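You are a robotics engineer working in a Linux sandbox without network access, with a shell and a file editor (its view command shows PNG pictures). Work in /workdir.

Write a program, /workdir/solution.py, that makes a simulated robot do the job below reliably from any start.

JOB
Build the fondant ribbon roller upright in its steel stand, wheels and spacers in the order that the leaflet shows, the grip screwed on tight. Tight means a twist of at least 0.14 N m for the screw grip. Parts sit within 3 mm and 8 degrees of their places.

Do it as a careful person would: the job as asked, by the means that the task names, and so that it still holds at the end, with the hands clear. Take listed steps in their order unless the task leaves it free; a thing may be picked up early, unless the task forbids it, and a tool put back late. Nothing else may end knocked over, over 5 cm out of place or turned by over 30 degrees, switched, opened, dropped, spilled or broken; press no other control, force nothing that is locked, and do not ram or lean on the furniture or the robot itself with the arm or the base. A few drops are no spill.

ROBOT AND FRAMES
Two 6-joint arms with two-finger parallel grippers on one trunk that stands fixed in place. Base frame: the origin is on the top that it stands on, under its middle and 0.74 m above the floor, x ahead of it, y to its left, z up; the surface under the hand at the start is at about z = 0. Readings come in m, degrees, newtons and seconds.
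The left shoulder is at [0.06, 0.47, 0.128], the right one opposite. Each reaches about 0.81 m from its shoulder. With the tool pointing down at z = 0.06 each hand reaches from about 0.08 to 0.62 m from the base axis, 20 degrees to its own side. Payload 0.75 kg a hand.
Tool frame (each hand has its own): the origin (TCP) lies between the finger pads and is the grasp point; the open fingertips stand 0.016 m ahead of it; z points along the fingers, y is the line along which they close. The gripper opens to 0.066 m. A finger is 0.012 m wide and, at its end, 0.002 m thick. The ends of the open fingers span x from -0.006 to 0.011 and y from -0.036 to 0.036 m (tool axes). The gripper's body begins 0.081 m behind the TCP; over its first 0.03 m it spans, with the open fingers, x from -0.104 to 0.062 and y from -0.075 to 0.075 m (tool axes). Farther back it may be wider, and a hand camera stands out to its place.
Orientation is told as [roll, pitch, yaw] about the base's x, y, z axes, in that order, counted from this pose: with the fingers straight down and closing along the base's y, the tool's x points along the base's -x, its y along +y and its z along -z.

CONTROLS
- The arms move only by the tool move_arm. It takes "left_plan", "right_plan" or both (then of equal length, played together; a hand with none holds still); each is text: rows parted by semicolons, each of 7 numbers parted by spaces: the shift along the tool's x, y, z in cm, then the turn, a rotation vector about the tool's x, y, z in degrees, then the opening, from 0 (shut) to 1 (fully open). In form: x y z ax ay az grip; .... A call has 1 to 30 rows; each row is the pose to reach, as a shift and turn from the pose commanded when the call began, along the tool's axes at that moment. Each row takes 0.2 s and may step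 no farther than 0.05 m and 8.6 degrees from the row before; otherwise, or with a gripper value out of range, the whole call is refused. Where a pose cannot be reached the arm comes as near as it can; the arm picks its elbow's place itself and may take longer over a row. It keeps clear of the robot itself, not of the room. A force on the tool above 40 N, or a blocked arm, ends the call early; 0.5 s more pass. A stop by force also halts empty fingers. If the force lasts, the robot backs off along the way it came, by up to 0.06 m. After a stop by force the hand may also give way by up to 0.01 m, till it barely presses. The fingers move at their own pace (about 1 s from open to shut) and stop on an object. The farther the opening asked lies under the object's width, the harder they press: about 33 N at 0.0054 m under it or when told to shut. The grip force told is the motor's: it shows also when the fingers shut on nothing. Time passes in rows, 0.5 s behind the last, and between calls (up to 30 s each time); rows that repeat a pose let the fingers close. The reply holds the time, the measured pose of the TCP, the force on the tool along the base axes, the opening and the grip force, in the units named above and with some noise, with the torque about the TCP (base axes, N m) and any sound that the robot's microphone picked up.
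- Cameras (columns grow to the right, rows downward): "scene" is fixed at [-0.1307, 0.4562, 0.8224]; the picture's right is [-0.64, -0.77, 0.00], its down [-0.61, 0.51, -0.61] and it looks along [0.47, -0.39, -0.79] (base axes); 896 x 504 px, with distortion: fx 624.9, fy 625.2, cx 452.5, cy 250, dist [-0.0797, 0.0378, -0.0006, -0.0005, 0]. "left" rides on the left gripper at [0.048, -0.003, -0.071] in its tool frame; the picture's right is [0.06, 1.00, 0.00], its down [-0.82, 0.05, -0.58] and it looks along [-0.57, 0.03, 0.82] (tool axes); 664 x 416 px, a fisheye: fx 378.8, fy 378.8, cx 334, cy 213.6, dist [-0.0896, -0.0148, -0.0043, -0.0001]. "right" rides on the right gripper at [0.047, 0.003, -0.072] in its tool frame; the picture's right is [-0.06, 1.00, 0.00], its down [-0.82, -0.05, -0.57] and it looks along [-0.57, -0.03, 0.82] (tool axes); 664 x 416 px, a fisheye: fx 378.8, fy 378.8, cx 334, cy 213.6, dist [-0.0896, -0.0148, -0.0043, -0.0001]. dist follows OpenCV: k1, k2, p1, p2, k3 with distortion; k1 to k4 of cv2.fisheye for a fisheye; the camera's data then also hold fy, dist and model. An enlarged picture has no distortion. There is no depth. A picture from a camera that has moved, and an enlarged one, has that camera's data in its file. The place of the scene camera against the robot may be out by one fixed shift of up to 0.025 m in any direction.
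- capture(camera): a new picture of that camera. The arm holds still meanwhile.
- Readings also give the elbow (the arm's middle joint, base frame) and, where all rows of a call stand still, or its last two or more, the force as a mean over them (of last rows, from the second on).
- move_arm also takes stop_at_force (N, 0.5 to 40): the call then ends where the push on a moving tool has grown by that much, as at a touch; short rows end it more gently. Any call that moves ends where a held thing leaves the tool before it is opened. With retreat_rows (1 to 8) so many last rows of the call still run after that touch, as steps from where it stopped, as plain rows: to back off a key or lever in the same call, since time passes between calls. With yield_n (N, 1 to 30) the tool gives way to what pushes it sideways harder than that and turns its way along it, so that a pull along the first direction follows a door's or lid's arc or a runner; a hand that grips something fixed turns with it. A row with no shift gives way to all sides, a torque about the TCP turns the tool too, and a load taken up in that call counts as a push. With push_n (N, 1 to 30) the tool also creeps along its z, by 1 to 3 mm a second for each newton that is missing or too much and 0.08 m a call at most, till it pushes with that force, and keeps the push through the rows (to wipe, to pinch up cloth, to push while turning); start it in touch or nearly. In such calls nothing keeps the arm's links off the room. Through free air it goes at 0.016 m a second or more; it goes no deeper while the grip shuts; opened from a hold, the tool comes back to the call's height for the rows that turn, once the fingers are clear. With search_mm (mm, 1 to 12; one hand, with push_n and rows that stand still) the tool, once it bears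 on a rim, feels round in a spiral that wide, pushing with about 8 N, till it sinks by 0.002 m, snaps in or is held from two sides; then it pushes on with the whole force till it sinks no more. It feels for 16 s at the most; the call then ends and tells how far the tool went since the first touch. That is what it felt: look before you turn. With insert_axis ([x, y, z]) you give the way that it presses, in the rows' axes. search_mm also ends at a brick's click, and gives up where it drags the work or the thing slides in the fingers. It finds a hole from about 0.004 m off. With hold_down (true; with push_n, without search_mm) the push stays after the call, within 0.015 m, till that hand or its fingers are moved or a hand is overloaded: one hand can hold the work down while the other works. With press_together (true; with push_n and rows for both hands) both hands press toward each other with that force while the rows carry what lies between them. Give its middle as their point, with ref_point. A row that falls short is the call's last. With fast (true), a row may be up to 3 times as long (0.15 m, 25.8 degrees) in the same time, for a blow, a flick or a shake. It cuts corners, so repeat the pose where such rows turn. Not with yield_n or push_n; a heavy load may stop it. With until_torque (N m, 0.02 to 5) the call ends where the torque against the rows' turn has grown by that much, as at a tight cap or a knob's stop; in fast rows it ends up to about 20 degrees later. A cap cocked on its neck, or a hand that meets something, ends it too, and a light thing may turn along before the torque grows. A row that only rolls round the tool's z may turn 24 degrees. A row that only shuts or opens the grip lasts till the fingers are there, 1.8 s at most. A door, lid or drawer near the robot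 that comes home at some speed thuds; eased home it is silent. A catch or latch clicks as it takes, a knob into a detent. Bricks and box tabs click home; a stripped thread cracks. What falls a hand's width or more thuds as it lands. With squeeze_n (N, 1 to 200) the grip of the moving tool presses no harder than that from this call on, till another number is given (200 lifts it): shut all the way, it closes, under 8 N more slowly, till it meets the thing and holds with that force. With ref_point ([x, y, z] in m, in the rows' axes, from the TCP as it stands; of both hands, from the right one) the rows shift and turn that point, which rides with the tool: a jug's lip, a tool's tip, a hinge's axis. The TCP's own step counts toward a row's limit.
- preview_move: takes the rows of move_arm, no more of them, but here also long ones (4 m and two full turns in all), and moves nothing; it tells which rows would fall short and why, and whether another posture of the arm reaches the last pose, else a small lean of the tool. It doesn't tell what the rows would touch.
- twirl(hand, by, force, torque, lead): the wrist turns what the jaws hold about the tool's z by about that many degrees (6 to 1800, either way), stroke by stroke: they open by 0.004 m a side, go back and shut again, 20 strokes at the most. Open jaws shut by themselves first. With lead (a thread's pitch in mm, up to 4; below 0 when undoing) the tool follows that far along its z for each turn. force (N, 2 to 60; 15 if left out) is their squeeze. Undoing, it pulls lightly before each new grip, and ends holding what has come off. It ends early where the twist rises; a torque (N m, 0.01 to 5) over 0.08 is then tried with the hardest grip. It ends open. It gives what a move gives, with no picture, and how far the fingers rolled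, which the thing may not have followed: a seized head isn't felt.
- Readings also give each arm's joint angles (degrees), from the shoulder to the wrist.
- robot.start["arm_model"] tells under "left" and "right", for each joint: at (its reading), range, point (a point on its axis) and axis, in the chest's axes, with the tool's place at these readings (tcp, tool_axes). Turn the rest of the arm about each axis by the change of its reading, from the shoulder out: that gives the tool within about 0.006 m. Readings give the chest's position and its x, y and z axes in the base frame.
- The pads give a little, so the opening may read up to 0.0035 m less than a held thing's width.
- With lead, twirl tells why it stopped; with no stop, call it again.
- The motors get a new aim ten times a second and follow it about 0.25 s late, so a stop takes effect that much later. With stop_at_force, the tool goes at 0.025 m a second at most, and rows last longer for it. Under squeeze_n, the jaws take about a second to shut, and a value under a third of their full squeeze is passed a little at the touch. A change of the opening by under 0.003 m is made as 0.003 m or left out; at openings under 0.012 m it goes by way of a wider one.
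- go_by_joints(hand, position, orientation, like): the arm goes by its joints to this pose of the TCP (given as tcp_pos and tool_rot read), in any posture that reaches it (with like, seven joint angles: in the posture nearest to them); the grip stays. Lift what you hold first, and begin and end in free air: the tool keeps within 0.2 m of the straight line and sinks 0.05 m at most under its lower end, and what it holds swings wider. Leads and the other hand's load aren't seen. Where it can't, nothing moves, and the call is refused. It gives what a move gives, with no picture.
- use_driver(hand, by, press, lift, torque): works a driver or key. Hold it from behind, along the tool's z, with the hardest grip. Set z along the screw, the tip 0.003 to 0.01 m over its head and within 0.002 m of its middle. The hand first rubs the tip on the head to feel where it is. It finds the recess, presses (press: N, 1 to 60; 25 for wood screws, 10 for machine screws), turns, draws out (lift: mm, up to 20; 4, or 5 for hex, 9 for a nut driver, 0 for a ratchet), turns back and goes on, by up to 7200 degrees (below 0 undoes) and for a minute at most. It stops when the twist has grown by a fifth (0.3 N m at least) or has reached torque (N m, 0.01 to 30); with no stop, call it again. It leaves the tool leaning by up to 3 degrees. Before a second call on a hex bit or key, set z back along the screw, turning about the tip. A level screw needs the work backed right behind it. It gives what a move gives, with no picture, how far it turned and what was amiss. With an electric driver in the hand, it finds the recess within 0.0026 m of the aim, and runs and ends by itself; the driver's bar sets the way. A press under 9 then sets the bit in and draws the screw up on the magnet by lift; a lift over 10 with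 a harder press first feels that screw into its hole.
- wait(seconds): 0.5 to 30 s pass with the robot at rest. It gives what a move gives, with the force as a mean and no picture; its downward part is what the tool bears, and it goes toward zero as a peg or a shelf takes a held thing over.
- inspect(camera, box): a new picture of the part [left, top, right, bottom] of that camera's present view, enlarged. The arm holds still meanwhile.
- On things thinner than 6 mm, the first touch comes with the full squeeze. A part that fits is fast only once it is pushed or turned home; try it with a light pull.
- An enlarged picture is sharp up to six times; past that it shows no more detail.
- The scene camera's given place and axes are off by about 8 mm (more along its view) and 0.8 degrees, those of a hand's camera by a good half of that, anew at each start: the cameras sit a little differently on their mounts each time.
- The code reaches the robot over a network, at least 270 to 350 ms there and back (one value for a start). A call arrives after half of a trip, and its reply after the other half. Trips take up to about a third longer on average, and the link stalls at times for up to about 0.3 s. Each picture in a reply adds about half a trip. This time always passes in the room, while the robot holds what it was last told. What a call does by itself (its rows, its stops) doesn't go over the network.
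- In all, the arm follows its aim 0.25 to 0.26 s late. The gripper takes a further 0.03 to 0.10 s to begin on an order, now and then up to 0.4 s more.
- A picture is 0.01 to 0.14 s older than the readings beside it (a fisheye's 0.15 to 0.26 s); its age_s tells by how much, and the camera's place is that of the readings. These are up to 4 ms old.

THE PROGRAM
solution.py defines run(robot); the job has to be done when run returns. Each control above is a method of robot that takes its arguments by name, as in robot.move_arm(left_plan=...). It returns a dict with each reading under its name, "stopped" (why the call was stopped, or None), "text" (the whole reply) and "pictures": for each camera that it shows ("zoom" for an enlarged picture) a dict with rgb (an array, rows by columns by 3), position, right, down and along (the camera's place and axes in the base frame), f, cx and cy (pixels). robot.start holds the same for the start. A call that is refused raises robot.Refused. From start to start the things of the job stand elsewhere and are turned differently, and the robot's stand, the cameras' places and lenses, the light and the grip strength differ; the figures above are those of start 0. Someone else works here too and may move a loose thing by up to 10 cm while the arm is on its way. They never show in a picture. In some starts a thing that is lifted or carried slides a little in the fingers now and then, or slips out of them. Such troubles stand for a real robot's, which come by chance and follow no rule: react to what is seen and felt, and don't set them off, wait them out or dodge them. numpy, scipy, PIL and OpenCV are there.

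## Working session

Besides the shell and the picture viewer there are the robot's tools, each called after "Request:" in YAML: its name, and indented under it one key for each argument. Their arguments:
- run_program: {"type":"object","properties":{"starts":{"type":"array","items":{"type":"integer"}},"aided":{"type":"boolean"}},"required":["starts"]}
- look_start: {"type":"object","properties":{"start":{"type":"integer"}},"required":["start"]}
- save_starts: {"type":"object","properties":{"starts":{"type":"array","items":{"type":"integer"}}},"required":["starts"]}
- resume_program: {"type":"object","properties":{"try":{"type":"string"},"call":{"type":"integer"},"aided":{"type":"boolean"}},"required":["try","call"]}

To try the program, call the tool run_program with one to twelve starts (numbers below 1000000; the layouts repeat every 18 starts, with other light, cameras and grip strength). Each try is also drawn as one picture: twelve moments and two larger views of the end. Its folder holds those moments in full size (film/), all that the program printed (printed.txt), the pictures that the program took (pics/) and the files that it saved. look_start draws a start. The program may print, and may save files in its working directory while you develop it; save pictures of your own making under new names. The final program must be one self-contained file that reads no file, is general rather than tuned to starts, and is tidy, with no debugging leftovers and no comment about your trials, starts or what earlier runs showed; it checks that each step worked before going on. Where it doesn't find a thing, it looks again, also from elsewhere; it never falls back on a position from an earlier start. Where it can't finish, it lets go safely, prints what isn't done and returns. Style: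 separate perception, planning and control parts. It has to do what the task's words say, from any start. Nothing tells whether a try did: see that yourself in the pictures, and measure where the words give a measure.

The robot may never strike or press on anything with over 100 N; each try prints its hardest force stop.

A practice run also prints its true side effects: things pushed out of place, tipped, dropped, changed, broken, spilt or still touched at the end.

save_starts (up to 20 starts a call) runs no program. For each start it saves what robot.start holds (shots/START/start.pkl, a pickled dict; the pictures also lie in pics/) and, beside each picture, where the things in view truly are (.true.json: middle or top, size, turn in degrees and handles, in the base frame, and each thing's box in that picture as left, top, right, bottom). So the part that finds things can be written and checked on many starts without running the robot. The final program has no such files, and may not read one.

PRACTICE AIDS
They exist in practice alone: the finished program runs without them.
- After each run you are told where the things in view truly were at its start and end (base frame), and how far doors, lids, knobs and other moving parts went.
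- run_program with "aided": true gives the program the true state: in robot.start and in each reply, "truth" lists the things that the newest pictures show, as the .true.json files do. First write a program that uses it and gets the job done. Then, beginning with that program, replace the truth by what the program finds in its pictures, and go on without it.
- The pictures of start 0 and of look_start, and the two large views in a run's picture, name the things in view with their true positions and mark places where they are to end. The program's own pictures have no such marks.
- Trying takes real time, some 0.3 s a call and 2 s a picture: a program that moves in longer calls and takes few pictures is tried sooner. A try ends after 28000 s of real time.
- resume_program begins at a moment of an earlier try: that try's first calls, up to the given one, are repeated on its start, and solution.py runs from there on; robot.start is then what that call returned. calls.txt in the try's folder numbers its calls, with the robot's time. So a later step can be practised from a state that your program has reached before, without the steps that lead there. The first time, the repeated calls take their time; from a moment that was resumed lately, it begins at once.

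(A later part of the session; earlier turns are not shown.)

```bash
cd /workdir; cat src/s_job.py src/z_run.py
```

```text
# ----------------------------------------------------------------------------
# The job
# ----------------------------------------------------------------------------

ATTEMPTS = 7  # for each part
STROKE = 110 * DEG  # while screwing, the last joint goes from minus this to plus this
SNUG, TIGHT_ENOUGH, TIGHT = 0.08, 0.16, 0.21  # N m; the job asks for at least 0.14


class Job:
    def __init__(self, robot):
        self.failures = (Trouble, robot.Refused, ValueError)  # ValueError: a picture with nothing usable in it
        self.arms = [Arm(robot, side) for side in ("left", "right")]
        self.chains = [arm.chain for arm in self.arms]
        self.middle = np.array([0.28, 0.0, PEG_SEAT])  # of the work
        self.scene = self.busy = self.hold = None
        self.tips = {"left": [], "right": []}  # where each hand has seen the rod's tip

    # Getting about

    def heights(self):
        return self.scene.heights(without=self.hold and self.hold.part)

    def travel(self, arm, joints):
        """Brings one arm to a posture, after parking the other one."""
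        if self.busy not in (None, arm):
            self.park(self.busy)
        self.busy = arm
        if np.abs(joints - arm.joints()).max() < DEG:
            return
        if self.scene is None:
            path = sweep(arm.chain, [arm.joints(), joints])
        else:
            path = route(arm.chain, self.heights(), arm.joints(), joints, arm.width(), self.hold and self.hold.load())
        arm.follow(path)
        if length((arm.pose() - arm.chain.pose(joints))[:3, 3]) > 0.025:
            raise Trouble(f"the {arm.side} hand did not get where it was sent")

    def park(self, arm):
        self.travel(arm, parking_posture(arm))
        self.busy = None

    # Looking round

    def visit(self, arm, aim, station):
        """Two views from a station, a sidestep apart; none if it is out of reach."""
        views = []
        for joints in station_postures(arm, aim, station):
            self.travel(arm, joints)
            views.append(arm.look())
        return views

    def look_at(self, part, arm, tool, rise):
        """A view of a part from about this far above a tool pose."""
        self.travel(arm, lookout(arm, self.heights(), tool, [rise], to_world(part.pose, skin(part.kind)[0][::5])))
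        return arm.look()

    def survey(self):
        """The first look round, which also calibrates the arms."""
        surveyor, views = Surveyor([arm.calibration for arm in self.arms]), []
        left, right = self.arms
        for arm in self.arms:
            self.park(arm)
        rounds = [[(left, STATIONS[0]), (right, STATIONS[0])]]
        rounds += [[(arm, station) for station in STATIONS[1:]] for arm in (right, left)]
        for stops in rounds:
            for arm, station in stops:
                for view in self.visit(arm, self.middle, station):
                    views.append(view)
                    surveyor.add(view)
            known = [mark.place for mark in surveyor.landmarks if len(mark.seen) > 1]
            if len(known) > 4:
                self.middle = (np.min(known, 0) + np.max(known, 0)) / 2
        self.map_out(views, [Part(mark.kind, frame(mark.place)) for mark in surveyor.rings()])

    def look_again(self):
        """Finds anew where everything loose is, and whether the next part has got to its place after all."""
        scene, views = self.scene, []
        for arm in sorted(self.arms, key=lambda arm: arm is not self.busy):
            for station in STATIONS:
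                views += self.visit(arm, self.middle, station)
        if not scene.built:
            scene.place_stand(find_stand(views))
        kind, seat = ORDER[len(scene.built)], scene.seat()
        rises = np.arange(0, scene.tip()[2] - seat[2, 3], 3 * MM) if kind is GRIP else [0]
        self.map_out(views, [Part(kind, shifted(seat, UP * rise)) for rise in rises] + scene.loose)
        for part in scene.loose:
            if part.kind is kind and kind is not GRIP and np.allclose(part.pose[2], seat[2]) and scene.on_axis(part):
                scene.add_built(part)

    def map_out(self, views, guesses):
        """Makes the scene from the views; while something is missing, it looks from further places too."""
        scene, loose = self.scene, []
        for further in [[]] + FURTHER_LOOKS:
            for x, y, yaw in further:
                views += self.visit(self.arms[y < 0], np.array([x, y, PEG_SEAT]), (0, 0, yaw, -15, 0))
            if scene is None:
                stand = find_stand(views)
                if stand is None:
                    continue
                scene = Scene(stand)
            wanted = ORDER[len(scene.built):]
            loose = find_parts(wanted, loose + guesses, views, [scene.stand] + scene.built)
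            if len(loose) == len(wanted):
                break
        if scene is None:
            raise Trouble("the stand was not found")
        scene.update(loose, find_clutter(list(zip(views[::2], views[1::2]))))
        self.scene = scene
        trace("map", parts=len(loose), views=len(views), odd=[(p.kind.name, p.pose[:3, 3] / MM, p.pose[:3, 2]) for p in loose if not scene.on_peg(p)])

    # Taking and putting down

    def grasp(self, part, step):
        """Looks at a part from above, then shuts the fingers on it as the step says."""
        arm, kind = self.arms[step.arm], part.kind
        arm.opening = opening_for(step.grasp) / FULL_GAP
        view, others = self.look_at(part, arm, step.tool, HOVER), shapes_near(part, self.scene.parts())
        fit = refit(kind, part.pose, [view], 2.5, others)
        trace("take", view, kind, fit, part.pose, others, arm=arm.side, tilt=np.arccos(-step.tool[2, 2]) / DEG, rest=step.rest is not None)
        if likeness(kind, fit, [view], others) < PLAUSIBLE:
            raise Trouble(f"the {kind.name} is not where it was")
        if upright(part.pose):
            tool = shifted(step.tool, fit.pose[:3, 3] - part.pose[:3, 3])
        else:
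            tool = fit.pose @ inverse(part.pose) @ step.tool
        part.pose, pinch = fit.pose, to_world(tool, PINCH)
        if length((arm.pose() - tool)[:2, 3]) > 0.012:
            self.travel(arm, arm.above(tool, HOVER))
        arm.glide(arm.chain.pose(arm.above(tool, 0.015)))
        arm.centre(PINCH, pinch)
        arm.glide(frame(pinch, tool[:3, :3] if step.grasp is SCREWING_GRASP else arm.pose()[:3, :3]) @ frame(-PINCH), 0.005)
        arm.centre(PINCH, pinch)
        arm.set_fingers(0.0)
        trace("shut", miss=(to_world(arm.pose(), PINCH) - pinch) / MM, gap=arm.gap())
        self.hold = Hold(arm, part, step)
        if not self.hold.firm():
            raise Trouble(f"the fingers did not get the {kind.name}")

    def let_go(self, rise):
        hold, self.hold = self.hold, None
        hold.arm.set_fingers(opening_for(hold.grasp))
        hold.arm.rise(rise)

    def placing(self, goal, spins=SPINS):
        hold = self.hold
        return best_placing(hold.arm.chain, self.heights(), goal, hold.held, opening_for(hold.grasp), spins)

    def put_down(self, rests, blind=False):
        """Lets go of the held part in one of these resting poses, or as little above it as the fingers allow."""
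        hold, arm = self.hold, self.hold.arm
        drops = np.repeat(np.arange(5) * 4 * MM, len(rests))
        poses = shifted(np.reshape(rests * 5, (-1, 4, 4)), np.outer(drops, UP))
        pose = self.placing(Goal(poses, poses[:, 2, 3] + HOVER, drops))
        self.travel(arm, arm.above(hold.tool_for(pose), HOVER))
        if not blind:
            hold.check()
        arm.glide(shifted(hold.tool_for(pose), UP * 0.012))
        arm.glide(shifted(hold.tool_for(pose), -UP * MM), 0.003)
        rest = min(rests, key=lambda rest: length((rest - pose)[:2, 2:].ravel()))
        hold.part.pose = shifted(rest, (hold.pose() - pose)[:3, 3] * [1, 1, 0])
        trace("down", miss=(hold.pose() - pose)[:3, 3] / MM, drop=(pose - rest)[2, 3] / MM)
        self.let_go(HOVER)

    def set_aside(self):
        """Puts the held part on a free spot of the top, any way that it will rest."""
        self.put_down(resting_poses(self.hold.part.kind, self.heights()), blind=True)

    def fetch(self, kind, goal):
        """Gets a part of this kind into a hand that can bring it to the goal, regrasping it where need be."""
        for _ in range(5):
            if self.hold is None:
                part = next((part for part in self.scene.loose if part.kind is kind), None)
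                if part is None:
                    raise Trouble(f"no loose {kind.name} was found")
                self.grasp(part, plan_step(self.chains, self.scene, part, goal))
                self.hold.arm.rise(HOVER, 0.008)
            if self.hold.rest is None:
                return
            self.put_down([self.hold.rest])
        raise Trouble(f"the {kind.name} could not be taken the right way")

    # Building

    def look_past(self, pose, points):
        """Brings the held part near a pose, with points beyond it in sight; checks the part and returns the view."""
        hold = self.hold
        self.travel(hold.arm, lookout(hold.arm, self.heights(), hold.tool_for(pose), (0.015, 0.03, 0.05), points, hold))
        return hold.check()

    def into_stand(self, goal):
        """Lowers the held spindle's shank into the stand's socket."""
        hold, stand = self.hold, self.scene.stand
        rim = to_world(stand.pose, circle(0.03, STAND.height, 12)[0])
        for _ in range(2):  # the first look tells how to turn the wrist
            pose = self.placing(goal, SPINS[::6])
            over = frame(np.r_[pose[:2, 3], STAND.height + 6 * MM], pose[:3, :3])
            self.look_past(over, rim)
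            view = hold.check_shank(rim)
        fit = fit_shape(STAND.shape, stand.pose, [view], freedom((1.5, 1.5, 0), (0, 0, 1)), [(SPINDLE.shape, hold.pose())])
        trace("stand", view, STAND, fit, stand.pose)
        if fit.support < 0.2:
            raise Trouble("the stand is not where it was")
        hold.bring_over(fit.pose @ inverse(stand.pose) @ over, check=False)
        hold.lower(STAND.height - 0.011)
        if hold.pose()[2, 3] > STAND.height - 5 * MM:
            trace("rim", miss=(hold.pose() - pose)[:3, 3] / MM)
            hold.arm.feel_for_hole()
        hold.check_below(STAND.height - 5 * MM, stand)
        hold.lower(pose[2, 3])
        hold.check_below(STAND.height - 0.012, stand)

    def over_rod(self, goal):
        """Brings the held part's hole to just over the rod's tip; returns the height at which to let go."""
        hold, tip, axes = self.hold, self.scene.tip(), self.placing(goal)[:3, :3]
        view = self.look_past(frame(tip + UP * 5 * MM, axes), tip + circle(9 * MM, -2 * MM, 12)[0])
        pose = self.placing(goal._replace(poses=frame(goal.poses[:, :3, 3], axes)), SPINS[:1])
        fit = fit_shape(ROD_TIP, frame(tip), [view], freedom((2, 2, 0)), [(hold.part.kind.shape, view.tool @ hold.held)])
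        trace("tip", view, ROD_TIP, fit, frame(tip), drop=(pose - self.scene.seat())[2, 3] / MM)
        sightings = self.tips[hold.arm.side]
        sightings.append(fit.pose[:3, 3])
        usual = np.median(sightings[-5:], 0)
        hold.bring_over(frame(usual + np.clip(sightings[-1] - usual, -0.7 * MM, 0.7 * MM) + UP * 5 * MM, axes))
        return pose[2, 3]

    def onto_rod(self, goal):
        """Lowers the held ring over the rod's tip and, if it has gone on, further along the rod."""
        height, tip = self.over_rod(goal), self.scene.tip()[2]
        self.hold.lower(max(height, tip - 0.011))
        self.hold.check_below(tip - 2.5 * MM, self.scene.built[0])
        self.hold.lower(height)
        trace("low", miss=(self.hold.pose()[2, 3] - height) / MM)

    def confirm(self, part, arm, least):
        """Sees that a part lies in its place, with at least this likeness."""
        scene = self.scene
        part.pose, others = scene.seat(), [(other.kind.shape, other.pose) for other in scene.built[:1] or [scene.stand]]
        view = self.look_at(part, arm, arm.pose(), 0.0)
        fit = fit_shape(part.kind.shape, part.pose, [view], freedom((1.5, 1.5, 2)), others)
        trace("built", view, part.kind, fit, part.pose, others)
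        if likeness(part.kind, fit, [view], others) < least or (fit.pose - part.pose)[2, 3] > 4 * MM:
            raise Trouble(f"the {part.kind.name} is not seen in its place")
        scene.add_built(part)

    def mount(self, kind):
        """Brings the spindle or a ring to its place."""
        goal = goal_of(kind, self.scene)
        self.fetch(kind, goal)
        part, arm = self.hold.part, self.hold.arm
        (self.into_stand if kind is SPINDLE else self.onto_rod)(goal)
        self.let_go(self.scene.tip()[2] + 0.045 - arm.pose()[2, 3])
        self.confirm(part, arm, LIKELY / 2)  # it has just been seen going in

    def set_on_rod(self, goal):
        """Sets the held grip on the rod with a light push; if the hole has missed, it stays above the tip."""
        hold, height = self.hold, self.over_rod(goal)
        checkpoint(self, "over")
        hold.lower(height - 4 * MM)
        trace("set", miss=(hold.pose()[:3, 3] - self.scene.tip()) / MM)
        allowance = (0.7 + 0.5 * hold.setbacks) * MM  # the same result again points to an error in the arm's own height
        if hold.pose()[2, 3] > self.scene.tip()[2] + allowance:
            raise Trouble("the screw grip did not go onto the rod")

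    def screw_down(self):
        """Turns the grip stroke by stroke with a light squeeze until it bites, then tightens it; returns the twist."""
        hold, arm = self.hold, self.hold.arm
        start = np.r_[arm.chain.joints(hold.part.pose @ SCREWING_GRASP.pose, stretch=True)[:5], -STROKE]
        snug = False
        for _ in range(18):
            if snug:
                twist = hold.tighten(TIGHT)
                if twist >= TIGHT_ENOUGH:
                    return twist
                snug = twist > SNUG
            else:
                snug = arm.screw(hold.pose(), STROKE - arm.joints()[5], until_torque=SNUG) or arm.twist() > SNUG
                trace("stroke", snug=snug, spin=arm.joints()[5] / DEG, at=(hold.pose() - self.scene.seat())[:3, 3] / MM, twist=arm.reply[arm.side + "_torque"][2], gap=arm.gap())
            hold.take_anew(start, 200 if snug else 15)
        raise Trouble("the screw grip does not come tight")

    def screw_on_grip(self):
        """Sets the grip on the rod, unless it is there already, and screws it tight."""
        scene, goal = self.scene, goal_of(GRIP, self.scene)
        started = [part for part in scene.loose if scene.on_axis(part)]
        if self.hold is None and started:
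            self.grasp(started[0], plan_regrip(self.chains, scene, started[0]))
        else:
            self.fetch(GRIP, goal)
            self.set_on_rod(goal)
        grip, arm = self.hold.part, self.hold.arm
        grip.pose = frame(np.r_[scene.axis[:2, 3], self.hold.pose()[2, 3]])
        try:
            twist = self.screw_down()
        finally:
            self.let_go(HOVER)
        self.confirm(grip, arm, PLAUSIBLE)
        print(f"The screw grip took a twist of {twist:.2f} N m.")

    # Setbacks

    def get_clear(self):
        """Lifts the working hand away from the work, with the part if it still holds that."""
        arm = self.busy
        if arm is not None:
            if not (self.hold and self.hold.firm()):
                self.hold = None
                arm.set_fingers(np.clip(arm.gap() + 0.016, 0.04, FULL_GAP))
            arm.rise(max(0.21 - arm.pose()[2, 3], 0.02), 0.008)

    def recover(self):
        """After a setback: a part that sits well in the hand gets two more tries; else all is looked at again."""
        self.get_clear()
        if self.hold:
            self.hold.setbacks += 1
            if self.hold.setbacks < 3 and not self.hold.askew():
                return
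            self.set_aside()
        for arm in self.arms:
            arm.opening = 1.0
        self.look_again()

    def reach_stage(self, count):
        """Works, with several attempts, until the scene is known and the first count parts are in their places."""
        for attempt in range(ATTEMPTS):
            try:
                if self.scene is None:
                    self.survey()
                elif attempt:
                    self.recover()
                if len(self.scene.built) < count:
                    kind = ORDER[count - 1]
                    self.screw_on_grip() if kind is GRIP else self.mount(kind)
                return
            except self.failures as trouble:
                print(f"Step {count}: {trouble}.")
                trace("trouble", job=self)
        raise Trouble(f"the {ORDER[count - 1].name} could not be put in its place")

    def withdraw(self):
        """Puts down whatever is still held, and takes the hands away."""
        for attempt in range(3):
            try:
                if self.hold or attempt:
                    self.get_clear()
                if self.hold:
                    self.set_aside()
                if self.busy:
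                    self.park(self.busy)
                return
            except self.failures as trouble:
                print(f"Withdrawing: {trouble}.")

    def undone(self):
        """The names of the parts that are not in their places."""
        return [kind.name for kind in ORDER[len(self.scene.built) if self.scene else 0:]]


def run(robot):
    job = Job(robot)
    try:
        for count in range(len(ORDER) + 1):
            job.reach_stage(count)
    except Trouble as trouble:
        print(f"Giving up: {trouble}.")
    finally:
        job.withdraw()
        print(f"Not in place: {', '.join(job.undone())}." if job.undone() else "The roller is built.")
```

```bash
cd /workdir; cat src/g_parts.py src/l_grasps.py
```

```text
# ----------------------------------------------------------------------------
# Perception: finding the stand, and parts wherever and however they lie
# ----------------------------------------------------------------------------


def square_outline(width, yaw):
    """Filters for PlanView.lean that answer to the edges of a square (width in mm)."""
    span = np.arange(-int(width), int(width) + 1)
    x, y = np.meshgrid(span, span, indexing="ij")
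    u, v = np.abs(x * np.cos(yaw) + y * np.sin(yaw)), np.abs(y * np.cos(yaw) - x * np.sin(yaw))
    band = np.clip(1.7 - np.abs(np.maximum(u, v) - width / 2), 0, 1)
    weight = band * np.sign(u - v) / band.sum()
    return [(weight * twist(2 * yaw)).astype(np.float32) for twist in (np.cos, np.sin)]


def find_stand(views):
    """The stand's pose, from the two squares that its top shows in all views at once; or None."""
    grid = level_grid(*WORK_AREA, STAND.height, MM)
    lean, count = np.zeros((2,) + grid.shape[:2], np.float32), np.ones(grid.shape[:2], np.float32)
    for view in views:
        plan = PlanView(view, STAND.height)
        lean[:, plan.window[0], plan.window[1]] += plan.lean
        count[plan.window] += plan.valid
    scores, yaws = np.zeros_like(lean)
    for yaw in np.arange(-45, 45, 5) * DEG:
        outer, inner = (sum(cv2.filter2D(part / count, -1, kernel) for part, kernel in zip(lean, square_outline(width, yaw)))
                        for width in (STAND.width / MM, 23.5))
        score = np.maximum(outer, 0) * np.maximum(inner, 0)
        yaws[score > scores], scores = yaw, np.maximum(score, scores)
    poses = [frame(grid[index] * [1, 1, 0], about(2, yaws[index])) for index in peaks(scores, 31, 0.03)[:3]]
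    fits = [fit_shape(STAND.shape, pose, views, freedom((1.5, 1.5, 0), (0, 0, 2))) for pose in poses]
    best = max(fits, key=lambda fit: fit.support, default=None)
    return best.pose if best and best.support > 0.4 else None


def best_views(views, place, count=8):
    """The views that look down on a place most steeply."""
    seeing = [view for view in views if view.sees(place[None], 6 * MM)[0]]
    return sorted(seeing, key=lambda view: unit(place - view.eye)[2])[:count]


def middle_of(kind):
    """The middle of the coloured body of a part, in its own frame."""
    return UP * (FLANGE_TOP if kind is SPINDLE else kind.height) / 2


def fit_shank(pose, view):
    """Fits the shank's outline with the flange staying put: any turn of the spindle about its axis, and a small tilt."""
    view, flange = view.without_shading(), (Shape().round(30, 58, 62), pose)
    ways = freedom((0.3, 0.3, 0), (2.5, 2.5, 5), pose[:3, :3], pose[:3, 2] * FLANGE_TOP)
    poses = pose @ frame(axes=about(2, np.arange(-45, 45, 10) * DEG))
    return max((fit_shape(SHANK, each, [view], ways, [flange]) for each in poses), key=lambda fit: fit.support)


def refit(kind, pose, views, slack=1.5, others=()):
    """Fits a part that rests at about this pose; slack is the shift to expect, in mm."""
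    if upright(pose):
        straight_up = frame(pose[:3, 3], about(2, np.arctan2(pose[1, 0], pose[0, 0])) @ about(0, np.pi * (pose[2, 2] < 0)))
        return fit_shape(kind.shape, straight_up, views, freedom((slack, slack, 0)), others)
    level = about(2, np.arctan2(pose[1, 2], pose[0, 2]))
    solid = len(views) > 1
    return fit_shape(kind.shape, pose, views, freedom((slack, slack, 0.3 + solid), (0, 1 + 2 * solid, 2), level), others)


LIKELY, PLAUSIBLE = 0.5, 0.36  # the least likeness at which a part counts as seen: anywhere, and where it is expected


def likeness(kind, fit, views, others=()):
    """How well both the edges and the colour bear out a fit; about 1 where the part is really there."""
    return fit.support / kind.clarity * min(colour_share(kind, fit.pose, views, others) / 0.7, 1)


def fit_in_hand(kind, held, view, others):
    """Fits a held part, which may have slid along the pads or turned about the line between them."""
    def fit_from(x=0.0, z=0.0, turn=0.0):
        pose = view.tool @ frame(PINCH + [x * MM, 0, z * MM], about(1, turn * DEG)) @ frame(-PINCH) @ held
        ways = freedom((2, 0.5, 1.5), (1.5, 4, 0), view.tool[:3, :3], to_world(view.tool, PINCH) - pose[:3, 3])
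        return fit_shape(kind.shape, pose, [view], ways, others)

    def merit(fit):
        return likeness(kind, fit, [view], others) * min(fit.count / max(0.8 * near.count, 1), 1)

    near = fit_from()
    if merit(near) > 0.8:
        return near
    slips = [*itertools.product((-6, 0, 6), (-5, 0, 5, 10), (-14, 0, 14)), *((0, 0, turn) for turn in range(-70, 71, 14))]
    far = max((fit_from(*slip) for slip in slips), key=merit)
    return far if merit(far) > 1.3 * merit(near) else near


class Patch:
    """The colour of a kind of part round a place, redrawn on a card that faces the camera, one pixel a millimetre."""

    HALF = 50

    def __init__(self, view, kind, place):
        self.kind, self.eye, self.range, along = kind, view.eye, length(place - view.eye), unit(place - view.eye)
        right = unit(np.cross(view.pose[:3, 1], along))
        self.axes = np.c_[right, np.cross(along, right), along]
        span = np.arange(-self.HALF, self.HALF + 1) * MM
        points = place + span[None, :, None] * right + span[:, None, None] * self.axes[:, 1]
        self.valid = view.sample(view.clear_mask, points, cv2.INTER_NEAREST).astype(np.float32)
        self.colour = view.sample(view.tinted(kind.hue), points) * self.valid

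    def overlap(self, pose):
        """The coloured area within the outline of the part's coloured pieces, and that outline's whole area."""
        pieces = [(solid, 1.0) for solid in self.kind.shape.solids]
        if self.kind is SPINDLE:
            pieces = pieces[:2] + [(pieces[2][0], 0.0)] * int(to_local(pose, self.eye)[2] > FLANGE_TOP)
        mask = np.zeros(self.valid.shape, np.float32)
        for solid, coloured in pieces:
            local = (to_world(pose, solid.corners) - self.eye) @ self.axes
            pixels = local[:, :2] / np.maximum(local[:, 2:], 0.01) * self.range / MM + self.HALF
            pixels -= 0.6 * unit(pixels - pixels.mean(0))
            cv2.fillConvexPoly(mask, cv2.convexHull(np.int32(pixels * 16)), coloured, shift=4)
        return np.vdot(mask, self.colour), np.vdot(mask, self.valid)


# How parts come to rest, other than rings on their faces: the lean of the z axis, and the height of the middle.
RESTS = {SPINDLE: [(88 * DEG, 15 * MM), (0, 31 * MM), (0, 31 * MM + BOARD_TOP), (88 * DEG, 20 * MM + BOARD_TOP)],
         GRIP: [(93 * DEG, 15 * MM), (93 * DEG, 15 * MM + BOARD_TOP), (0, 24 * MM), (np.pi, 24 * MM)],
         **{kind: [(90 * DEG, 14 * MM), (90 * DEG, 14 * MM + BOARD_TOP)]
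            for kind in (NARROW_SPACER, MEDIUM_SPACER, WIDE_SPACER)}}


def match_outline(kind, lean, place, patches):
    """The pose near a resting one in which a part's outline best covers the patches' colour, and the coloured share of it."""
    lying = 0 < lean < np.pi

    def pose_of(values):
        tip, rise = np.tanh(values[3:] / 4) * lying
        axes = about(2, values[0] * 15 * DEG) @ about(1, lean + tip * 20 * DEG)
        return frame(place + np.r_[values[1:3] * 5, rise * 12] * MM, axes) @ frame(-middle_of(kind))

    def areas(values):
        return np.mean([patch.overlap(pose_of(values)) for patch in patches], 0)

    def loss(values):
        coloured, whole = areas(values)
        return whole - 2 * coloured + 4 * np.sum(values[3:]**2)

    turns = np.arange(0, 24, 2) if lying else np.arange(0, 6, 2)
    starts = [min((np.array([turn, 0, 0, 0, 0.0]) for turn in turns), key=loss)]
    starts += [starts[0] + [12, 0, 0, 0, 0]] * int(lying)
    best = min((minimize(loss, start, method="Nelder-Mead", options=dict(
        initial_simplex=np.vstack([start, start + np.eye(5)]), xatol=0.1, fatol=2, maxfev=150)) for start in starts),
        key=lambda result: result.fun)
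    coloured, whole = areas(best.x)
    return pose_of(best.x), coloured / max(whole, 1)


def fits_by_colour(kind, views, known):
    """Fits of a part in its resting poses, wherever the views agree on its colour, away from known parts."""
    for lean, height in RESTS.get(kind, []):
        grid = level_grid(*WORK_AREA, height, 3 * MM)
        valid = np.array([view.sample(view.clear_mask, grid, cv2.INTER_NEAREST) for view in views], np.float32)
        colour = np.array([view.sample(view.tinted(kind.hue), grid) for view in views]) * valid
        votes = ndimage.gaussian_filter(colour.sum(0) / (valid.sum(0) + 0.3), 2.5)
        spots = [index for index in peaks(votes, 13, 0.3) if not any(part.distance(grid[index]) < 0 for part in known)]
        for index in spots[:5]:
            seeing = [view for view, seen in zip(views, valid) if seen[index]]
            seeing = seeing[::-1][::len(seeing) // 9 + 1]
            if len(seeing) > 1:
                pose, share = match_outline(kind, lean, grid[index], [Patch(view, kind, grid[index]) for view in seeing])
                if share > 0.45:
                    yield refit(kind, pose, seeing)


def hole_rays(view, kind):
    """The directions in which a view shows what may be the hole of such a ring."""
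    plan = PlanView(view, BOARD_TOP + kind.height)
    colour, radius = tint(plan.rgb, kind.hue) * plan.valid, kind.width / 2 / MM
    rim = 0.5 + plan.roundness(radius) if kind.hue is None else 1 - band_mean(colour, radius + 3, radius + 7)
    score = np.clip(plan.roundness(BORE / 2), 0, 1) * np.clip(rim, 0, 1) * band_mean(colour, 8.5, 12)**2
    return [unit(plan.points[index] - view.eye) for index in peaks(score, 15, 0.12)[:16]]


def crossings(eyes, rays):
    """Points above the top that several rays pass closely, those with the most rays first."""
    i, j = np.nonzero(np.triu(rays @ rays.T < np.cos(12 * DEG)))
    across = np.cross(np.cross(rays[i], rays[j]), rays[j])
    points = eyes[i] + rays[i] * (np.sum((eyes[j] - eyes[i]) * across, 1) / np.sum(rays[i] * across, 1))[:, None]
    points = points[(length(np.cross(points - eyes[j], rays[j])) < 2.5 * MM) & (np.abs(points[:, 2] - 0.08) < 0.085)]
    votes = np.exp(-(length(np.cross(points[:, None] - eyes, rays)) / (2.5 * MM))**2).sum(1)
    found = []
    for point in points[np.argsort(-votes)][:np.sum(votes > 2)]:
        if all(length(point - other) > 0.015 for other in found):
            found.append(point)
    return found


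def fits_by_hole(kind, views, known):
    """Fits of a ring, flat or leaning, wherever the views agree on a hole in its colour, away from known parts."""
    sightings = np.reshape([(view.eye, ray) for view in views for ray in hole_rays(view, kind)], (-1, 2, 3))
    holes = [hole for hole in crossings(*sightings.swapaxes(0, 1)) if not any(part.distance(hole) < 3 * MM for part in known)]
    tilts = [(0, 0)] + [(tilt, yaw) for tilt, count in ((16, 6), (32, 10), (48, 14))
                        for yaw in np.arange(count) * 360 / count]
    for hole in holes[:30]:
        seeing = best_views(views, hole, 6)
        poses = [frame(hole, about(2, yaw * DEG) @ about(1, tilt * DEG)) @ frame(-UP * kind.height) for tilt, yaw in tilts]
        if seeing and max(colour_share(kind, pose, seeing) for pose in poses[:7]) > 0.4:
            fit = max((fit_shape(kind.shape, pose, seeing[::2], freedom((1, 1, 1.5), (5, 5, 0))) for pose in poses),
                      key=lambda fit: likeness(kind, fit, seeing))
            yield fit_shape(kind.shape, fit.pose, seeing, freedom((1, 1, 1.5), (3, 3, 0)))


def settled(kind, pose):
    """A ring that was found about flat on the top, a board or a peg lies exactly so."""
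    level = min((0, BOARD_TOP, PEG_SEAT), key=lambda level: abs(pose[2, 3] - level))
    return frame(np.r_[pose[:2, 3], level]) if kind in RINGS and upright(pose) and abs(pose[2, 3] - level) < 3 * MM else pose


def find_parts(wanted, guesses, views, fixed):
    """As many parts of the wanted kinds as the views show: where guessed if they lie there, else anywhere."""
    found = []

    def missing(kind):
        return wanted.count(kind) - sum(part.kind is kind for part in found)

    def accept(kind, fits, others=()):
        rated = [(likeness(kind, fit, seeing, others), settled(kind, fit.pose)) for fit in fits
                 for seeing in [best_views(views, to_world(fit.pose, middle_of(kind)))] if seeing]
        for score, pose in sorted(rated, key=lambda entry: -entry[0]):
            trace("rate", kind=kind.name, score=score, at=pose[:3, 3] / MM, z=pose[:3, 2], quiet=True)
            middle = to_world(pose, middle_of(kind))
            taken = any(part.distance(middle) < (0.25 * kind.width if part.kind is kind else 0) for part in found)
            if missing(kind) > 0 and score > LIKELY and not taken:
                found.append(Part(kind, pose))

    for guess in guesses:
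        seeing, others = best_views(views, to_world(guess.pose, middle_of(guess.kind))), shapes_near(guess, fixed)
        if seeing:
            accept(guess.kind, [refit(guess.kind, guess.pose, seeing, others=others)], others)
    for kind in dict.fromkeys(wanted):
        if missing(kind):
            holes = fits_by_hole(kind, views, fixed + found) if kind in RINGS else []
            accept(kind, [*holes, *fits_by_colour(kind, views, fixed + found)])
    return found


def shapes_near(part, parts):
    """Shapes and poses of those parts that may hide this one."""
    return [(other.kind.shape, other.pose) for other in parts if other is not part and other.kind is not STAND
            and length(other.pose[:2, 3] - part.pose[:2, 3]) < 0.12
            and other.corners()[:, 2].max() > part.pose[2, 3] + 3 * MM]


# ----------------------------------------------------------------------------
# Planning: grasps, and the steps that bring a part to its place
# ----------------------------------------------------------------------------

# pose: the tool in the part's frame; final: whether the part can be mounted when held so.
Grasp = namedtuple("Grasp", "pose width cost final", defaults=[False])
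# Where a part may be let go, the height that it comes down from, and how far it falls from each pose.
Goal = namedtuple("Goal", "poses entry drops")
DROP_COST = 0.15 / MM
HOVER = 0.05  # the hands come down on loose parts from this far above
SPINS = frame(axes=about(2, np.arange(24) * 15 * DEG))


def grasp_across(height, width, lean, depth, cost=0.0, final=False, x=PAD_X):
    """Fingers on either side of a part's axis at this height, leaning from it by lean degrees; lengths in mm."""
    return Grasp(frame(UP * height * MM, tool_axes(0, lean * DEG)) @ frame([-x, 0, -depth * MM]), width * MM, cost, final)


SCREWING_GRASP = grasp_across(17, 27.7, 0, 8, final=True, x=0.0)


def grasps_of(part):
    kind, steep = part.kind, [sign * lean for lean in (35, 42, 50, 57) for sign in (-1, 1)]
    if kind is SPINDLE:
        return ([grasp_across(height, 12, lean, 8, cost + abs(lean) / 10, final=lean == 0)
                 for height, cost in ((110, 0), (132, 1)) for lean in (0, -10, 10, -20, 20)]
                + [grasp_across(76, 12, lean, 8, 4) for lean in steep]
                + [grasp_across(69, 12, lean, 8) for lean in (-110, -90, -70, 70, 90, 110)])
    if kind is GRIP:
        by_ends = [Grasp(frame(UP * 23.6 * MM, about(0, sign * np.pi / 2)) @ frame([-PAD_X, 0, -7.5 * MM]), 47.3 * MM, 1.5)
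                   for sign in (-1, 1)]
        return ([SCREWING_GRASP] + by_ends + [grasp_across(32, 27.7, lean, 8, 0.5) for lean in (-20, 20, -160, 160, 180)]
                + [grasp_across(26, 27.7, lean, 8) for lean in steep + [-140, -130, 130, 140]]
                + [grasp_across(height, 27.7, lean, depth, cost + abs(height - 24) / 15) for height in (13, 24, 36)
                   for lean in (-110, -90, -70, 70, 90, 110) for depth, cost in ((8, 0), (12, 1.5))])
    leans = [0, -10, 10, -20, 20, -30, 30] + [-42, 42, -50, 50, -90, 90] * (not Scene.on_peg(part))
    return [grasp_across(kind.height / MM / 2, kind.width / MM, lean, depth, cost + min(abs(lean), 50) / 10, final=True)
            for lean in leans for depth, cost in ((8, 0), (11.5, 1.5), (14.5, 4))]


def opening_for(grasp):
    return min(grasp.width + 16 * MM, FULL_GAP)


def goal_of(kind, scene):
    """Where the next part may be let go: rings slide the last of the way, and the grip is set on the rod's tip."""
    seat, tip = scene.seat(), scene.tip()[2]
    if kind is SPINDLE:
        entry, drops = STAND.height + 0.02, np.array([1, 8, 15]) * MM
    elif kind is GRIP:
        seat, entry, drops = frame(scene.tip() - UP * 1.5 * MM), tip + 0.012, np.zeros(1)
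    else:
        highest = tip - 6 * MM - seat[2, 3]
        entry, drops = tip + 0.012, np.unique(np.minimum(np.array([3, 7, 11, 15, 20, 26, 33]) * MM, highest))
    return Goal(shifted(seat, np.outer(drops, UP)), entry, drops)


def posture_costs(chain, tools, rise, heights, gap):
    """How awkward each tool pose is; infinite where it, or the way down to it from rise above, is out of reach or blocked."""
    joints, above = chain.joints(tools), chain.joints(shifted(tools, np.multiply.outer(rise, UP)))
    costs = np.full(len(tools), np.inf)
    possible = chain.allowed(joints) & chain.allowed(above) & (np.abs(above - joints).max(-1) < 50 * DEG)
    possible &= np.abs(tools[:, 2, 1]) < np.sin(25 * DEG)
    if possible.any():
        fingers, body = heights.rooms(chain, joints[possible], gap)
        spare = np.min([above - chain.LOW, chain.HIGH - above, joints - chain.LOW, chain.HIGH - joints], 0)
        costs[possible] = (np.interp(fingers / MM, [-1, 0, 2, 4, 7], [np.inf, 5, 2, 0.5, 0])
                           + np.interp(body / MM, [2, 4, 7, 10, 14, 20, 28], [np.inf, 12, 6, 3, 1.5, 0.5, 0])
                           + np.sum(np.maximum(1 - spare[possible] / (20 * DEG), 0), 1) * 2
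                           + np.abs(joints[possible, 5]) / np.pi + 12 * np.abs(tools[possible, 2, 1]))
    return np.nan_to_num(costs, nan=np.inf, posinf=np.inf)


def level_y(pose):
    """The pose turned about its own z axis so that, if it leans, its y axis is level."""
    if upright(pose):
        return pose
    y = unit(np.cross(UP, pose[:3, 2]))
    return frame(pose[:3, 3], np.c_[np.cross(y, pose[:3, 2]), y, pose[:3, 2]])


def cost_table(chains, heights, poses, grasps, rise=HOVER):
    """Posture costs by a part's pose, arm, grasp and turn about the part's axis."""
    spun = np.array([level_y(pose) for pose in poses])[:, None] @ SPINS
    rise = np.repeat(np.broadcast_to(rise, len(poses)), len(SPINS))
    table = [[posture_costs(chain, (spun @ grasp.pose).reshape(-1, 4, 4), rise, heights, opening_for(grasp))
              for grasp in grasps] for chain in chains]
    return np.moveaxis(np.reshape(table, (len(chains), len(grasps), len(poses), len(SPINS))), 2, 0)


def resting_poses(kind, heights):
    """Poses in which a part can be put down on the way, to be taken again otherwise."""
    poses = []
    for spot in heights.free_spots(kind.width / 2 + 0.02):
        poses.append(frame(spot))
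        if kind in (SPINDLE, GRIP, WIDE_SPACER):
            lean, height = RESTS[kind][0]
            poses += [frame(spot + UP * height, about(2, yaw) @ about(1, lean)) @ frame(-middle_of(kind))
                      for yaw in np.arange(8) * np.pi / 4]
    axis = np.linspace(0, kind.height, 8)[:, None] * UP
    return [pose for pose in poses
            if not heights.levels[-1][heights.cells(to_world(pose, axis))].max() > HeightMap.MARGINS[-1] + MM]


Step = namedtuple("Step", "arm grasp tool rest")  # take the part with the tool here; put it down at rest, unless that is None


def plan_step(chains, scene, part, goal):
    """The next step on the cheapest way of a part to its goal: straight there, or by one or two regrasps."""
    grasps, heights = grasps_of(part), scene.heights(without=part)
    own = np.array([grasp.cost for grasp in grasps])
    taking = cost_table(chains, scene.heights_for_taking(part), [part.pose], grasps)[0]
    placing = cost_table(chains, heights, goal.poses, grasps, goal.entry - goal.poses[:, 2, 3])
    placing = (placing + DROP_COST * goal.drops[:, None, None, None]).min(0)
    placing = placing.reshape(placing.shape[:2] + (4, 6)).min(2).max(2) if part.kind is SPINDLE else placing.min(2)
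    placing[:, [not grasp.final for grasp in grasps]] = np.inf
    regrasp = 20.0 if part.kind in RINGS else 10.0
    onward, rests = [placing], [None]
    if (taking.min(2) + own + placing).min() > regrasp:
        poses = resting_poses(part.kind, heights)
        if poses:
            resting = cost_table(chains, heights, poses, grasps).min(3)
            after = placing
            for _ in range(2):
                via = resting + (resting + own + after).min((1, 2))[:, None, None] + regrasp
                after = np.minimum(placing, via.min(0))
            onward, rests = onward + list(via), rests + poses
    total = np.array(onward) + taking.min(2) + own
    if not np.isfinite(total.min()):
        raise Trouble(f"no hand has room to move the {part.kind.name}")
    rest, arm, grasp = np.unravel_index(total.argmin(), total.shape)
    tool = level_y(part.pose) @ SPINS[taking[arm, grasp].argmin()] @ grasps[grasp].pose
    return Step(arm, grasps[grasp], tool, rests[rest])


def plan_regrip(chains, scene, grip):
    """The step that takes hold of the screw grip where it sits on the rod."""
    costs = cost_table(chains, scene.heights(without=grip), [grip.pose], [SCREWING_GRASP], 5 * MM)[0, :, 0]
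    if not np.isfinite(costs.min()):
        raise Trouble("no hand reaches the screw grip on the rod")
    arm, spin = np.unravel_index(costs.argmin(), costs.shape)
    return Step(arm, SCREWING_GRASP, grip.pose @ SPINS[spin] @ SCREWING_GRASP.pose, None)


def best_placing(chain, heights, goal, held, gap, spins=SPINS):
    """Of a goal's poses, turned about their axes, the one that the arm reaches best with the part as it is held."""
    poses = goal.poses[:, None] @ spins
    rise = np.repeat(goal.entry - goal.poses[:, 2, 3], len(spins))
    costs = posture_costs(chain, (poses @ inverse(held)).reshape(-1, 4, 4), rise, heights, gap).reshape(poses.shape[:2])
    costs += DROP_COST * goal.drops[:, None]
    if not np.isfinite(costs.min()):
        raise Trouble("the hand has no room to put the part down")
    return poses[np.unravel_index(costs.argmin(), costs.shape)]
```

```bash
cd /workdir; cat src/k_room.py src/m_paths.py src/n_looks.py; cat dev/mk.sh dev/final.py
```

```text
# ----------------------------------------------------------------------------
# Planning: the room that the hands have
# ----------------------------------------------------------------------------


def disk(radius):
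    span = np.arange(-int(radius), int(radius) + 1)
    return (np.hypot(span[:, None], span) <= radius + 0.3).astype(np.uint8)


def carried(poses, points):
    """Points of the tool frame at each of many tool poses."""
    return np.einsum("pij,nj->pni", poses[:, :3, :3], points) + poses[:, None, :3, 3]


@functools.lru_cache
def finger_points(gap):
    return np.vstack([points for solid in finger_solids(gap)
                      for points in (solid.surface(14 * MM), [p for p in solid.surface(4 * MM) if p[2] > -8 * MM])])


BODY_POINTS = np.vstack([solid.surface(16 * MM) for solid in HAND_BODY])


class HeightMap:
    """The height of whatever stands on the top, grown by a series of margins."""

    CELL = 2 * MM
    CORNERS = WORK_AREA + [[-0.2], [0.2]]
    MARGINS = np.array([0, 2, 4, 7, 10, 14, 20, 28]) * MM
    ROBOT = [((0.0, 0.0), 0.05, 0.6), ((0.06, 0.47), 0.10, 0.16), ((0.06, -0.47), 0.10, 0.16)]  # place, radius, height

    def __init__(self, clutter, parts):
        self.top = np.zeros(np.int32((self.CORNERS[1] - self.CORNERS[0]) / self.CELL), np.float32)
        np.maximum.at(self.top, self.cells(clutter), clutter[:, 2])
        self.top = cv2.dilate(self.top, disk(1))
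        for place, radius, height in self.ROBOT:
            self.add_column(circle(radius, height, 20)[0] + [*place, 0])
        for part in parts:
            for solid in part.kind.shape.solids:
                self.add_column(to_world(part.pose, solid.corners))
        self.levels = [cv2.dilate(self.top, disk(margin / self.CELL)) + margin for margin in self.MARGINS]

    def cells(self, points):
        index = np.clip(np.rint((points[..., :2] - self.CORNERS[0]) / self.CELL).astype(int), 0, np.array(self.top.shape) - 1)
        return index[..., 0], index[..., 1]

    def add_column(self, corners):
        column = np.zeros_like(self.top)
        outline = cv2.convexHull(np.int32((corners[:, 1::-1] - self.CORNERS[0, ::-1]) / self.CELL * 16))
        self.top = np.maximum(self.top, cv2.fillConvexPoly(column, outline, float(corners[:, 2].max()), shift=4))

    def room(self, points):
        """For each set of points, the widest margin that all of them keep; below zero if they keep none."""
        rows, columns = self.cells(points)
        room, clear = np.full(len(points), -MM), np.arange(len(points))
        for margin, level in zip(self.MARGINS, self.levels):
            clear = clear[np.all(points[clear, :, 2] > level[rows[clear], columns[clear]], 1)]
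            room[clear] = margin
        return room

    def rooms(self, chain, joints, gap, load=None):
        """The room of the fingers (with the points of a load), and that of the hand's body and the arm."""
        tools, elbows, wrists, _ = chain.links(joints)
        shares = np.linspace(0, 1, 8)[:, None, None]
        links = np.concatenate([elbows + shares * (wrists - elbows), elbows + shares / 3 * (chain.shoulder - elbows)])
        arm_clear = self.room(links.swapaxes(0, 1) - 0.03 * UP) >= self.MARGINS[-1]
        fingers = finger_points(round(gap, 3))
        return (self.room(carried(tools, fingers if load is None else np.vstack([fingers, load]))),
                np.where(arm_clear, self.room(carried(tools, BODY_POINTS)), -MM))

    def free_spots(self, radius):
        """Places on the bare top in front of the robot with nothing within radius, the roomiest first."""
        taken = cv2.morphologyEx(np.uint8(self.top > 0), cv2.MORPH_CLOSE, disk(8))
        space = ndimage.distance_transform_edt(~ndimage.binary_fill_holes(taken)) * self.CELL
        places = level_grid((0.06, -0.36), (0.50, 0.37), 0, 0.02).reshape(-1, 3)
        places, spots = places[length(places) > 0.2], []
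        for place in places[np.argsort(-space[self.cells(places)])]:
            if space[self.cells(place)] > radius and all(length(place - spot) > 0.05 for spot in spots):
                spots.append(place)
        return spots[:14]


class Scene:
    """All that is known to stand on the top."""

    def __init__(self, stand):
        self.built, self.loose, self.pegs, self.clutter = [], [], [], np.zeros((0, 3))
        self.place_stand(stand)

    def place_stand(self, pose):
        if pose is not None:
            self.stand, self.axis = Part(STAND, pose), shifted(pose, UP * SOCKET_FLOOR)

    def seat(self):
        """The pose of the next part when it is in its place."""
        return shifted(self.axis, UP * sum(FLANGE_TOP if part.kind is SPINDLE else part.kind.height for part in self.built))

    def tip(self):
        return to_world(self.axis, UP * SPINDLE.height)

    def on_axis(self, part):
        return part.pose[2, 2] > np.cos(8 * DEG) and length(part.pose[:2, 3] - self.axis[:2, 3]) < 4 * MM

    def add_built(self, part):
        part.pose = self.seat()
        self.loose.remove(part)
        self.built.append(part)

    def parts(self):
        return [self.stand] + self.built + self.loose

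    def update(self, loose, points):
        """Takes over newly found loose parts, and as clutter the points that no known thing explains."""
        self.loose = loose
        self.pegs = [peg for peg in self.pegs
                     if all(part.distance(peg.pose[:3, 3] + UP * PEG_SEAT) > 5 * MM for part in loose)]
        self.pegs += [Part(PEG, frame(part.pose[:3, 3] * [1, 1, 0])) for part in loose if self.on_peg(part)]
        for part in self.parts() + self.pegs:
            distance, smear = part.distance(points), 0.035 if part.kind in RINGS else 0.02
            top = part.corners()[:, 2].max()
            apart = (distance > smear) | (points[:, 2] > top + 8 * MM) | (points[:, 2] < 1.5 * BOARD_TOP)
            points = points[(distance > 8 * MM) & apart]
        low = points[:, 2] < 2 * BOARD_TOP
        points[low, 2] = BOARD_TOP / 2  # a fingertip may graze a board, if there is no better way
        self.clutter = np.vstack([self.without_specks(points[low], 0), self.without_specks(points[~low], 0.025)])

    def without_specks(self, points, smear):
        """Leaves out patches that are small, or that are only the smear which stereo draws round a known part."""
        cells = tuple(np.int32((points[:, :2] - HeightMap.CORNERS[0]) / (6 * MM)).T)
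        taken = np.zeros(np.max(cells, 1, initial=0) + 1, bool)
        taken[cells] = True
        patch = ndimage.label(taken, np.ones((3, 3)))[0][cells]
        apart = np.all([part.distance(points) > smear for part in self.parts()], 0)
        return points[np.bincount(patch, apart)[patch] > 25]

    @staticmethod
    def on_peg(part):
        return part.kind in RINGS and upright(part.pose) and part.pose[2, 3] == PEG_SEAT

    def heights(self, without=None):
        return HeightMap(self.clutter, [part for part in self.parts() + self.pegs if part is not without])

    def heights_for_taking(self, part):
        """The heights with the ground under a ring that is off its peg: the fingers cannot reach below it."""
        things = self.parts() + self.pegs
        if part.kind in RINGS and not self.on_peg(part):
            things.append(Part(MAT, frame([*part.pose[:2, 3], max(part.corners()[:, 2].min() - MM, 0)])))
        return HeightMap(self.clutter, things)


# ----------------------------------------------------------------------------
# Planning: paths
# ----------------------------------------------------------------------------


def eased(count):
    """Shares of a way that start and end gently."""
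    shares = np.arange(1, count + 1) / count
    return 0.35 * shares + 0.65 * (1 - np.cos(np.pi * shares)) / 2


def strides(chain, path):
    """How far the tool goes in each step of a path of joint angles, counting a radian of its turn as 0.3 m."""
    poses = chain.pose(path)
    steps = inverse(poses[:-1]) @ poses[1:]
    return np.maximum(length(steps[:, :3, 3]), 0.3 * length(rotation_vector(steps[:, :3, :3])))


def straight(chain, start, end, step):
    """Joint angles for a straight move of the tool, about step a row."""
    turn = rotation_vector(end[:3, :3] @ start[:3, :3].T)
    shares = eased(int(max(length(end[:3, 3] - start[:3, 3]), 0.3 * length(turn)) / step) + 1)[:, None]
    return chain.joints(frame(start[:3, 3] + shares * (end[:3, 3] - start[:3, 3]), rotation(shares * turn) @ start[:3, :3]))


def sweep(chain, corners, step=0.028):
    """Joint angles for a move through the given joint angles, with the tool going about step a row."""
    fine = np.vstack([np.linspace(a, b, 12) for a, b in zip(corners, corners[1:])])
    way = np.r_[0, np.cumsum(strides(chain, fine))]
    wanted = eased(int(way[-1] / step) + 2) * way[-1]
    return np.stack([np.interp(wanted, way, joint) for joint in fine.T], 1)


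def helix(chain, start, axis, angle):
    """Joint angles for screwing the tool down, clockwise from above, about the z axis of a pose."""
    angles = np.linspace(0, angle, int(abs(angle) / (8 * DEG)) + 2)[1:]
    moves = frame(np.outer(-angles / (2 * np.pi) * THREAD_PITCH, UP), about(2, -angles))
    return chain.joints(axis @ moves @ inverse(axis) @ start)


def raised(chain, pose, rise, slack=0.0):
    """Joint angles for the tool higher up, leaning or nearer to the shoulder where need be; None if out of reach."""
    inward = unit((chain.shoulder - pose[:3, 3]) * [1, 1, 0])
    yielding = np.arange(40)[:, None]
    axes = rotation(np.cross(UP, inward) * np.minimum(yielding, 12) * DEG) @ pose[:3, :3]
    joints = chain.joints(frame(pose[:3, 3] + UP * rise + inward * np.maximum(yielding - 12, 0) * 0.01, axes))
    return next(iter(joints[chain.allowed(joints, slack) & (joints[:, 2] > 28 * DEG)]), None)


def route(chain, heights, start, end, gap, load=None):
    """A path of joint angles between two postures, rising over whatever is in the way, or going round by the front."""
    def above(joints):
        higher = [raised(chain, chain.pose(joints), rise) for rise in (0.04, 0.08, 0.13, 0.19, 0.25)]
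        return [joints] + [each for each in higher if each is not None]

    def rooms(corners):
        return np.minimum(*heights.rooms(chain, sweep(chain, corners, 0.012), gap, load))

    def cost(corners):
        return np.sum(np.interp(rooms(corners) / MM, [-1, 4, 10, 20, 28], [200, 30, 5, 0.5, 0]) + 0.25)

    front = np.r_[chain.joints(frame([0.27, chain.shoulder[1] / 2, 0.28], tool_axes(0)))[:5], (start[5] + end[5]) / 2]
    for detour in ([], [front]):
        corners = min(([start, up, *detour, down, end] for up in above(start) for down in above(end)), key=cost)
        if np.trim_zeros(rooms(corners) >= 0).all():
            return sweep(chain, corners)
    raise Trouble("the arm has no free way")


# ----------------------------------------------------------------------------
# Planning: where to look from
# ----------------------------------------------------------------------------

SIGHT = np.array([-np.sin(27 * DEG), 0, np.cos(27 * DEG)])  # the middle of the camera's clear view, in the tool frame

# Survey stations of the left arm (mirrored for the right one): the aim's offset from the middle of the work,
# and the tool's yaw, tilt and side lean in degrees. They differ widely so that they pin down the arm's errors.
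STATIONS = [(0.0, -0.09, -110, 7, 4), (0.03, 0.21, -81, -16, -11), (-0.02, -0.1, -82, -16, 18),
            (0.12, 0.11, -102, 20, -14), (0.01, 0.1, 10, 4, -7), (0.0, -0.15, 41, -28, -1)]

# Where to look as well, a row at a time, while something is missing: aims on the top, and the tool's yaw.
FURTHER_LOOKS = [[(x, y, yaw) for y in ys for x in (0.42, 0.2, 0.0)]
                 for yaw in (-45, 30) for ys in ((0.3, 0.1), (-0.1, -0.3))]


def station_postures(arm, middle, station):
    """Two postures a sidestep apart, high over everything, that look at a station's aim; none if out of reach."""
    dx, dy, yaw, tilt, side = station
    axes = tool_axes(arm.outward * yaw * DEG, tilt * DEG, arm.outward * side * DEG)
    sight = axes @ SIGHT
    place = middle + [dx, arm.outward * dy, 0] - sight * 0.33 / max(-sight[2], 0.6) - axes @ arm.calibration.mount[:3, 3]
    place = np.array([min(place[0], 0.42), place[1], max(place[2], 0.245)])
    for _ in range(30):
        joints = arm.chain.joints(frame(place + np.outer([-0.022, 0.022], axes[:, 1]), axes))
        if arm.chain.allowed(joints).all() and np.all(joints[:, 2] > 30 * DEG) and length(place[:2]) > 0.2:
            return list(joints)
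        place[:2] += 0.012 * unit([0.25, 0.42 * arm.outward] - place[:2])
    return []


def parking_posture(arm):
    return arm.chain.joints(frame([0.26, 0.5 * arm.outward, 0.30], tool_axes(0)))


def lookout(arm, heights, tool, rises, points, hold=None):
    """The posture, a little above and beside a tool pose, from which the camera sees points best, past a held part."""
    ahead, options = unit(tool[:3, 0] * [1, 1, 0]), []
    for rise, aside in itertools.product(rises, np.arange(-15, 16) * 4 * MM):
        joints = raised(arm.chain, shifted(tool, ahead * aside), rise)
        if joints is not None:
            view = arm.outlook(joints)
            seen = view.shows(points, Shape(), tool, [(hold.part.kind.shape, view.tool @ hold.held)] if hold else [])
            cramped = np.min(heights.rooms(arm.chain, joints[None], arm.width(), hold and hold.load())) < 4 * MM
            options.append((min(seen.mean(), 0.92) - 3 * np.hypot(rise, aside) - cramped, joints))
    if not options:
        raise Trouble(f"the {arm.side} arm cannot reach over the place")
    return max(options, key=lambda option: option[0])[1]


#!/bin/bash
# usage: mk.sh [first last resume-file extra.py]
cd /workdir
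{ cat src/[a-y]_*.py dev/harness.py; echo "FIRST,LAST,RESUME=${1:-0},${2:-99},'${3}'"; [ -n "$4" ] && cat $4; } > solution.py
python -m py_compile solution.py
import glob,re
s=''.join(open(f).read() for f in sorted(glob.glob('/workdir/src/[a-z]_*.py')))
s=re.sub(r'(?m)^ *(trace|checkpoint)\(.*\n','',s)
s=re.sub(r'\n{4,}','\n\n\n',s)
open('/workdir/solution.py','w').write(s)
```

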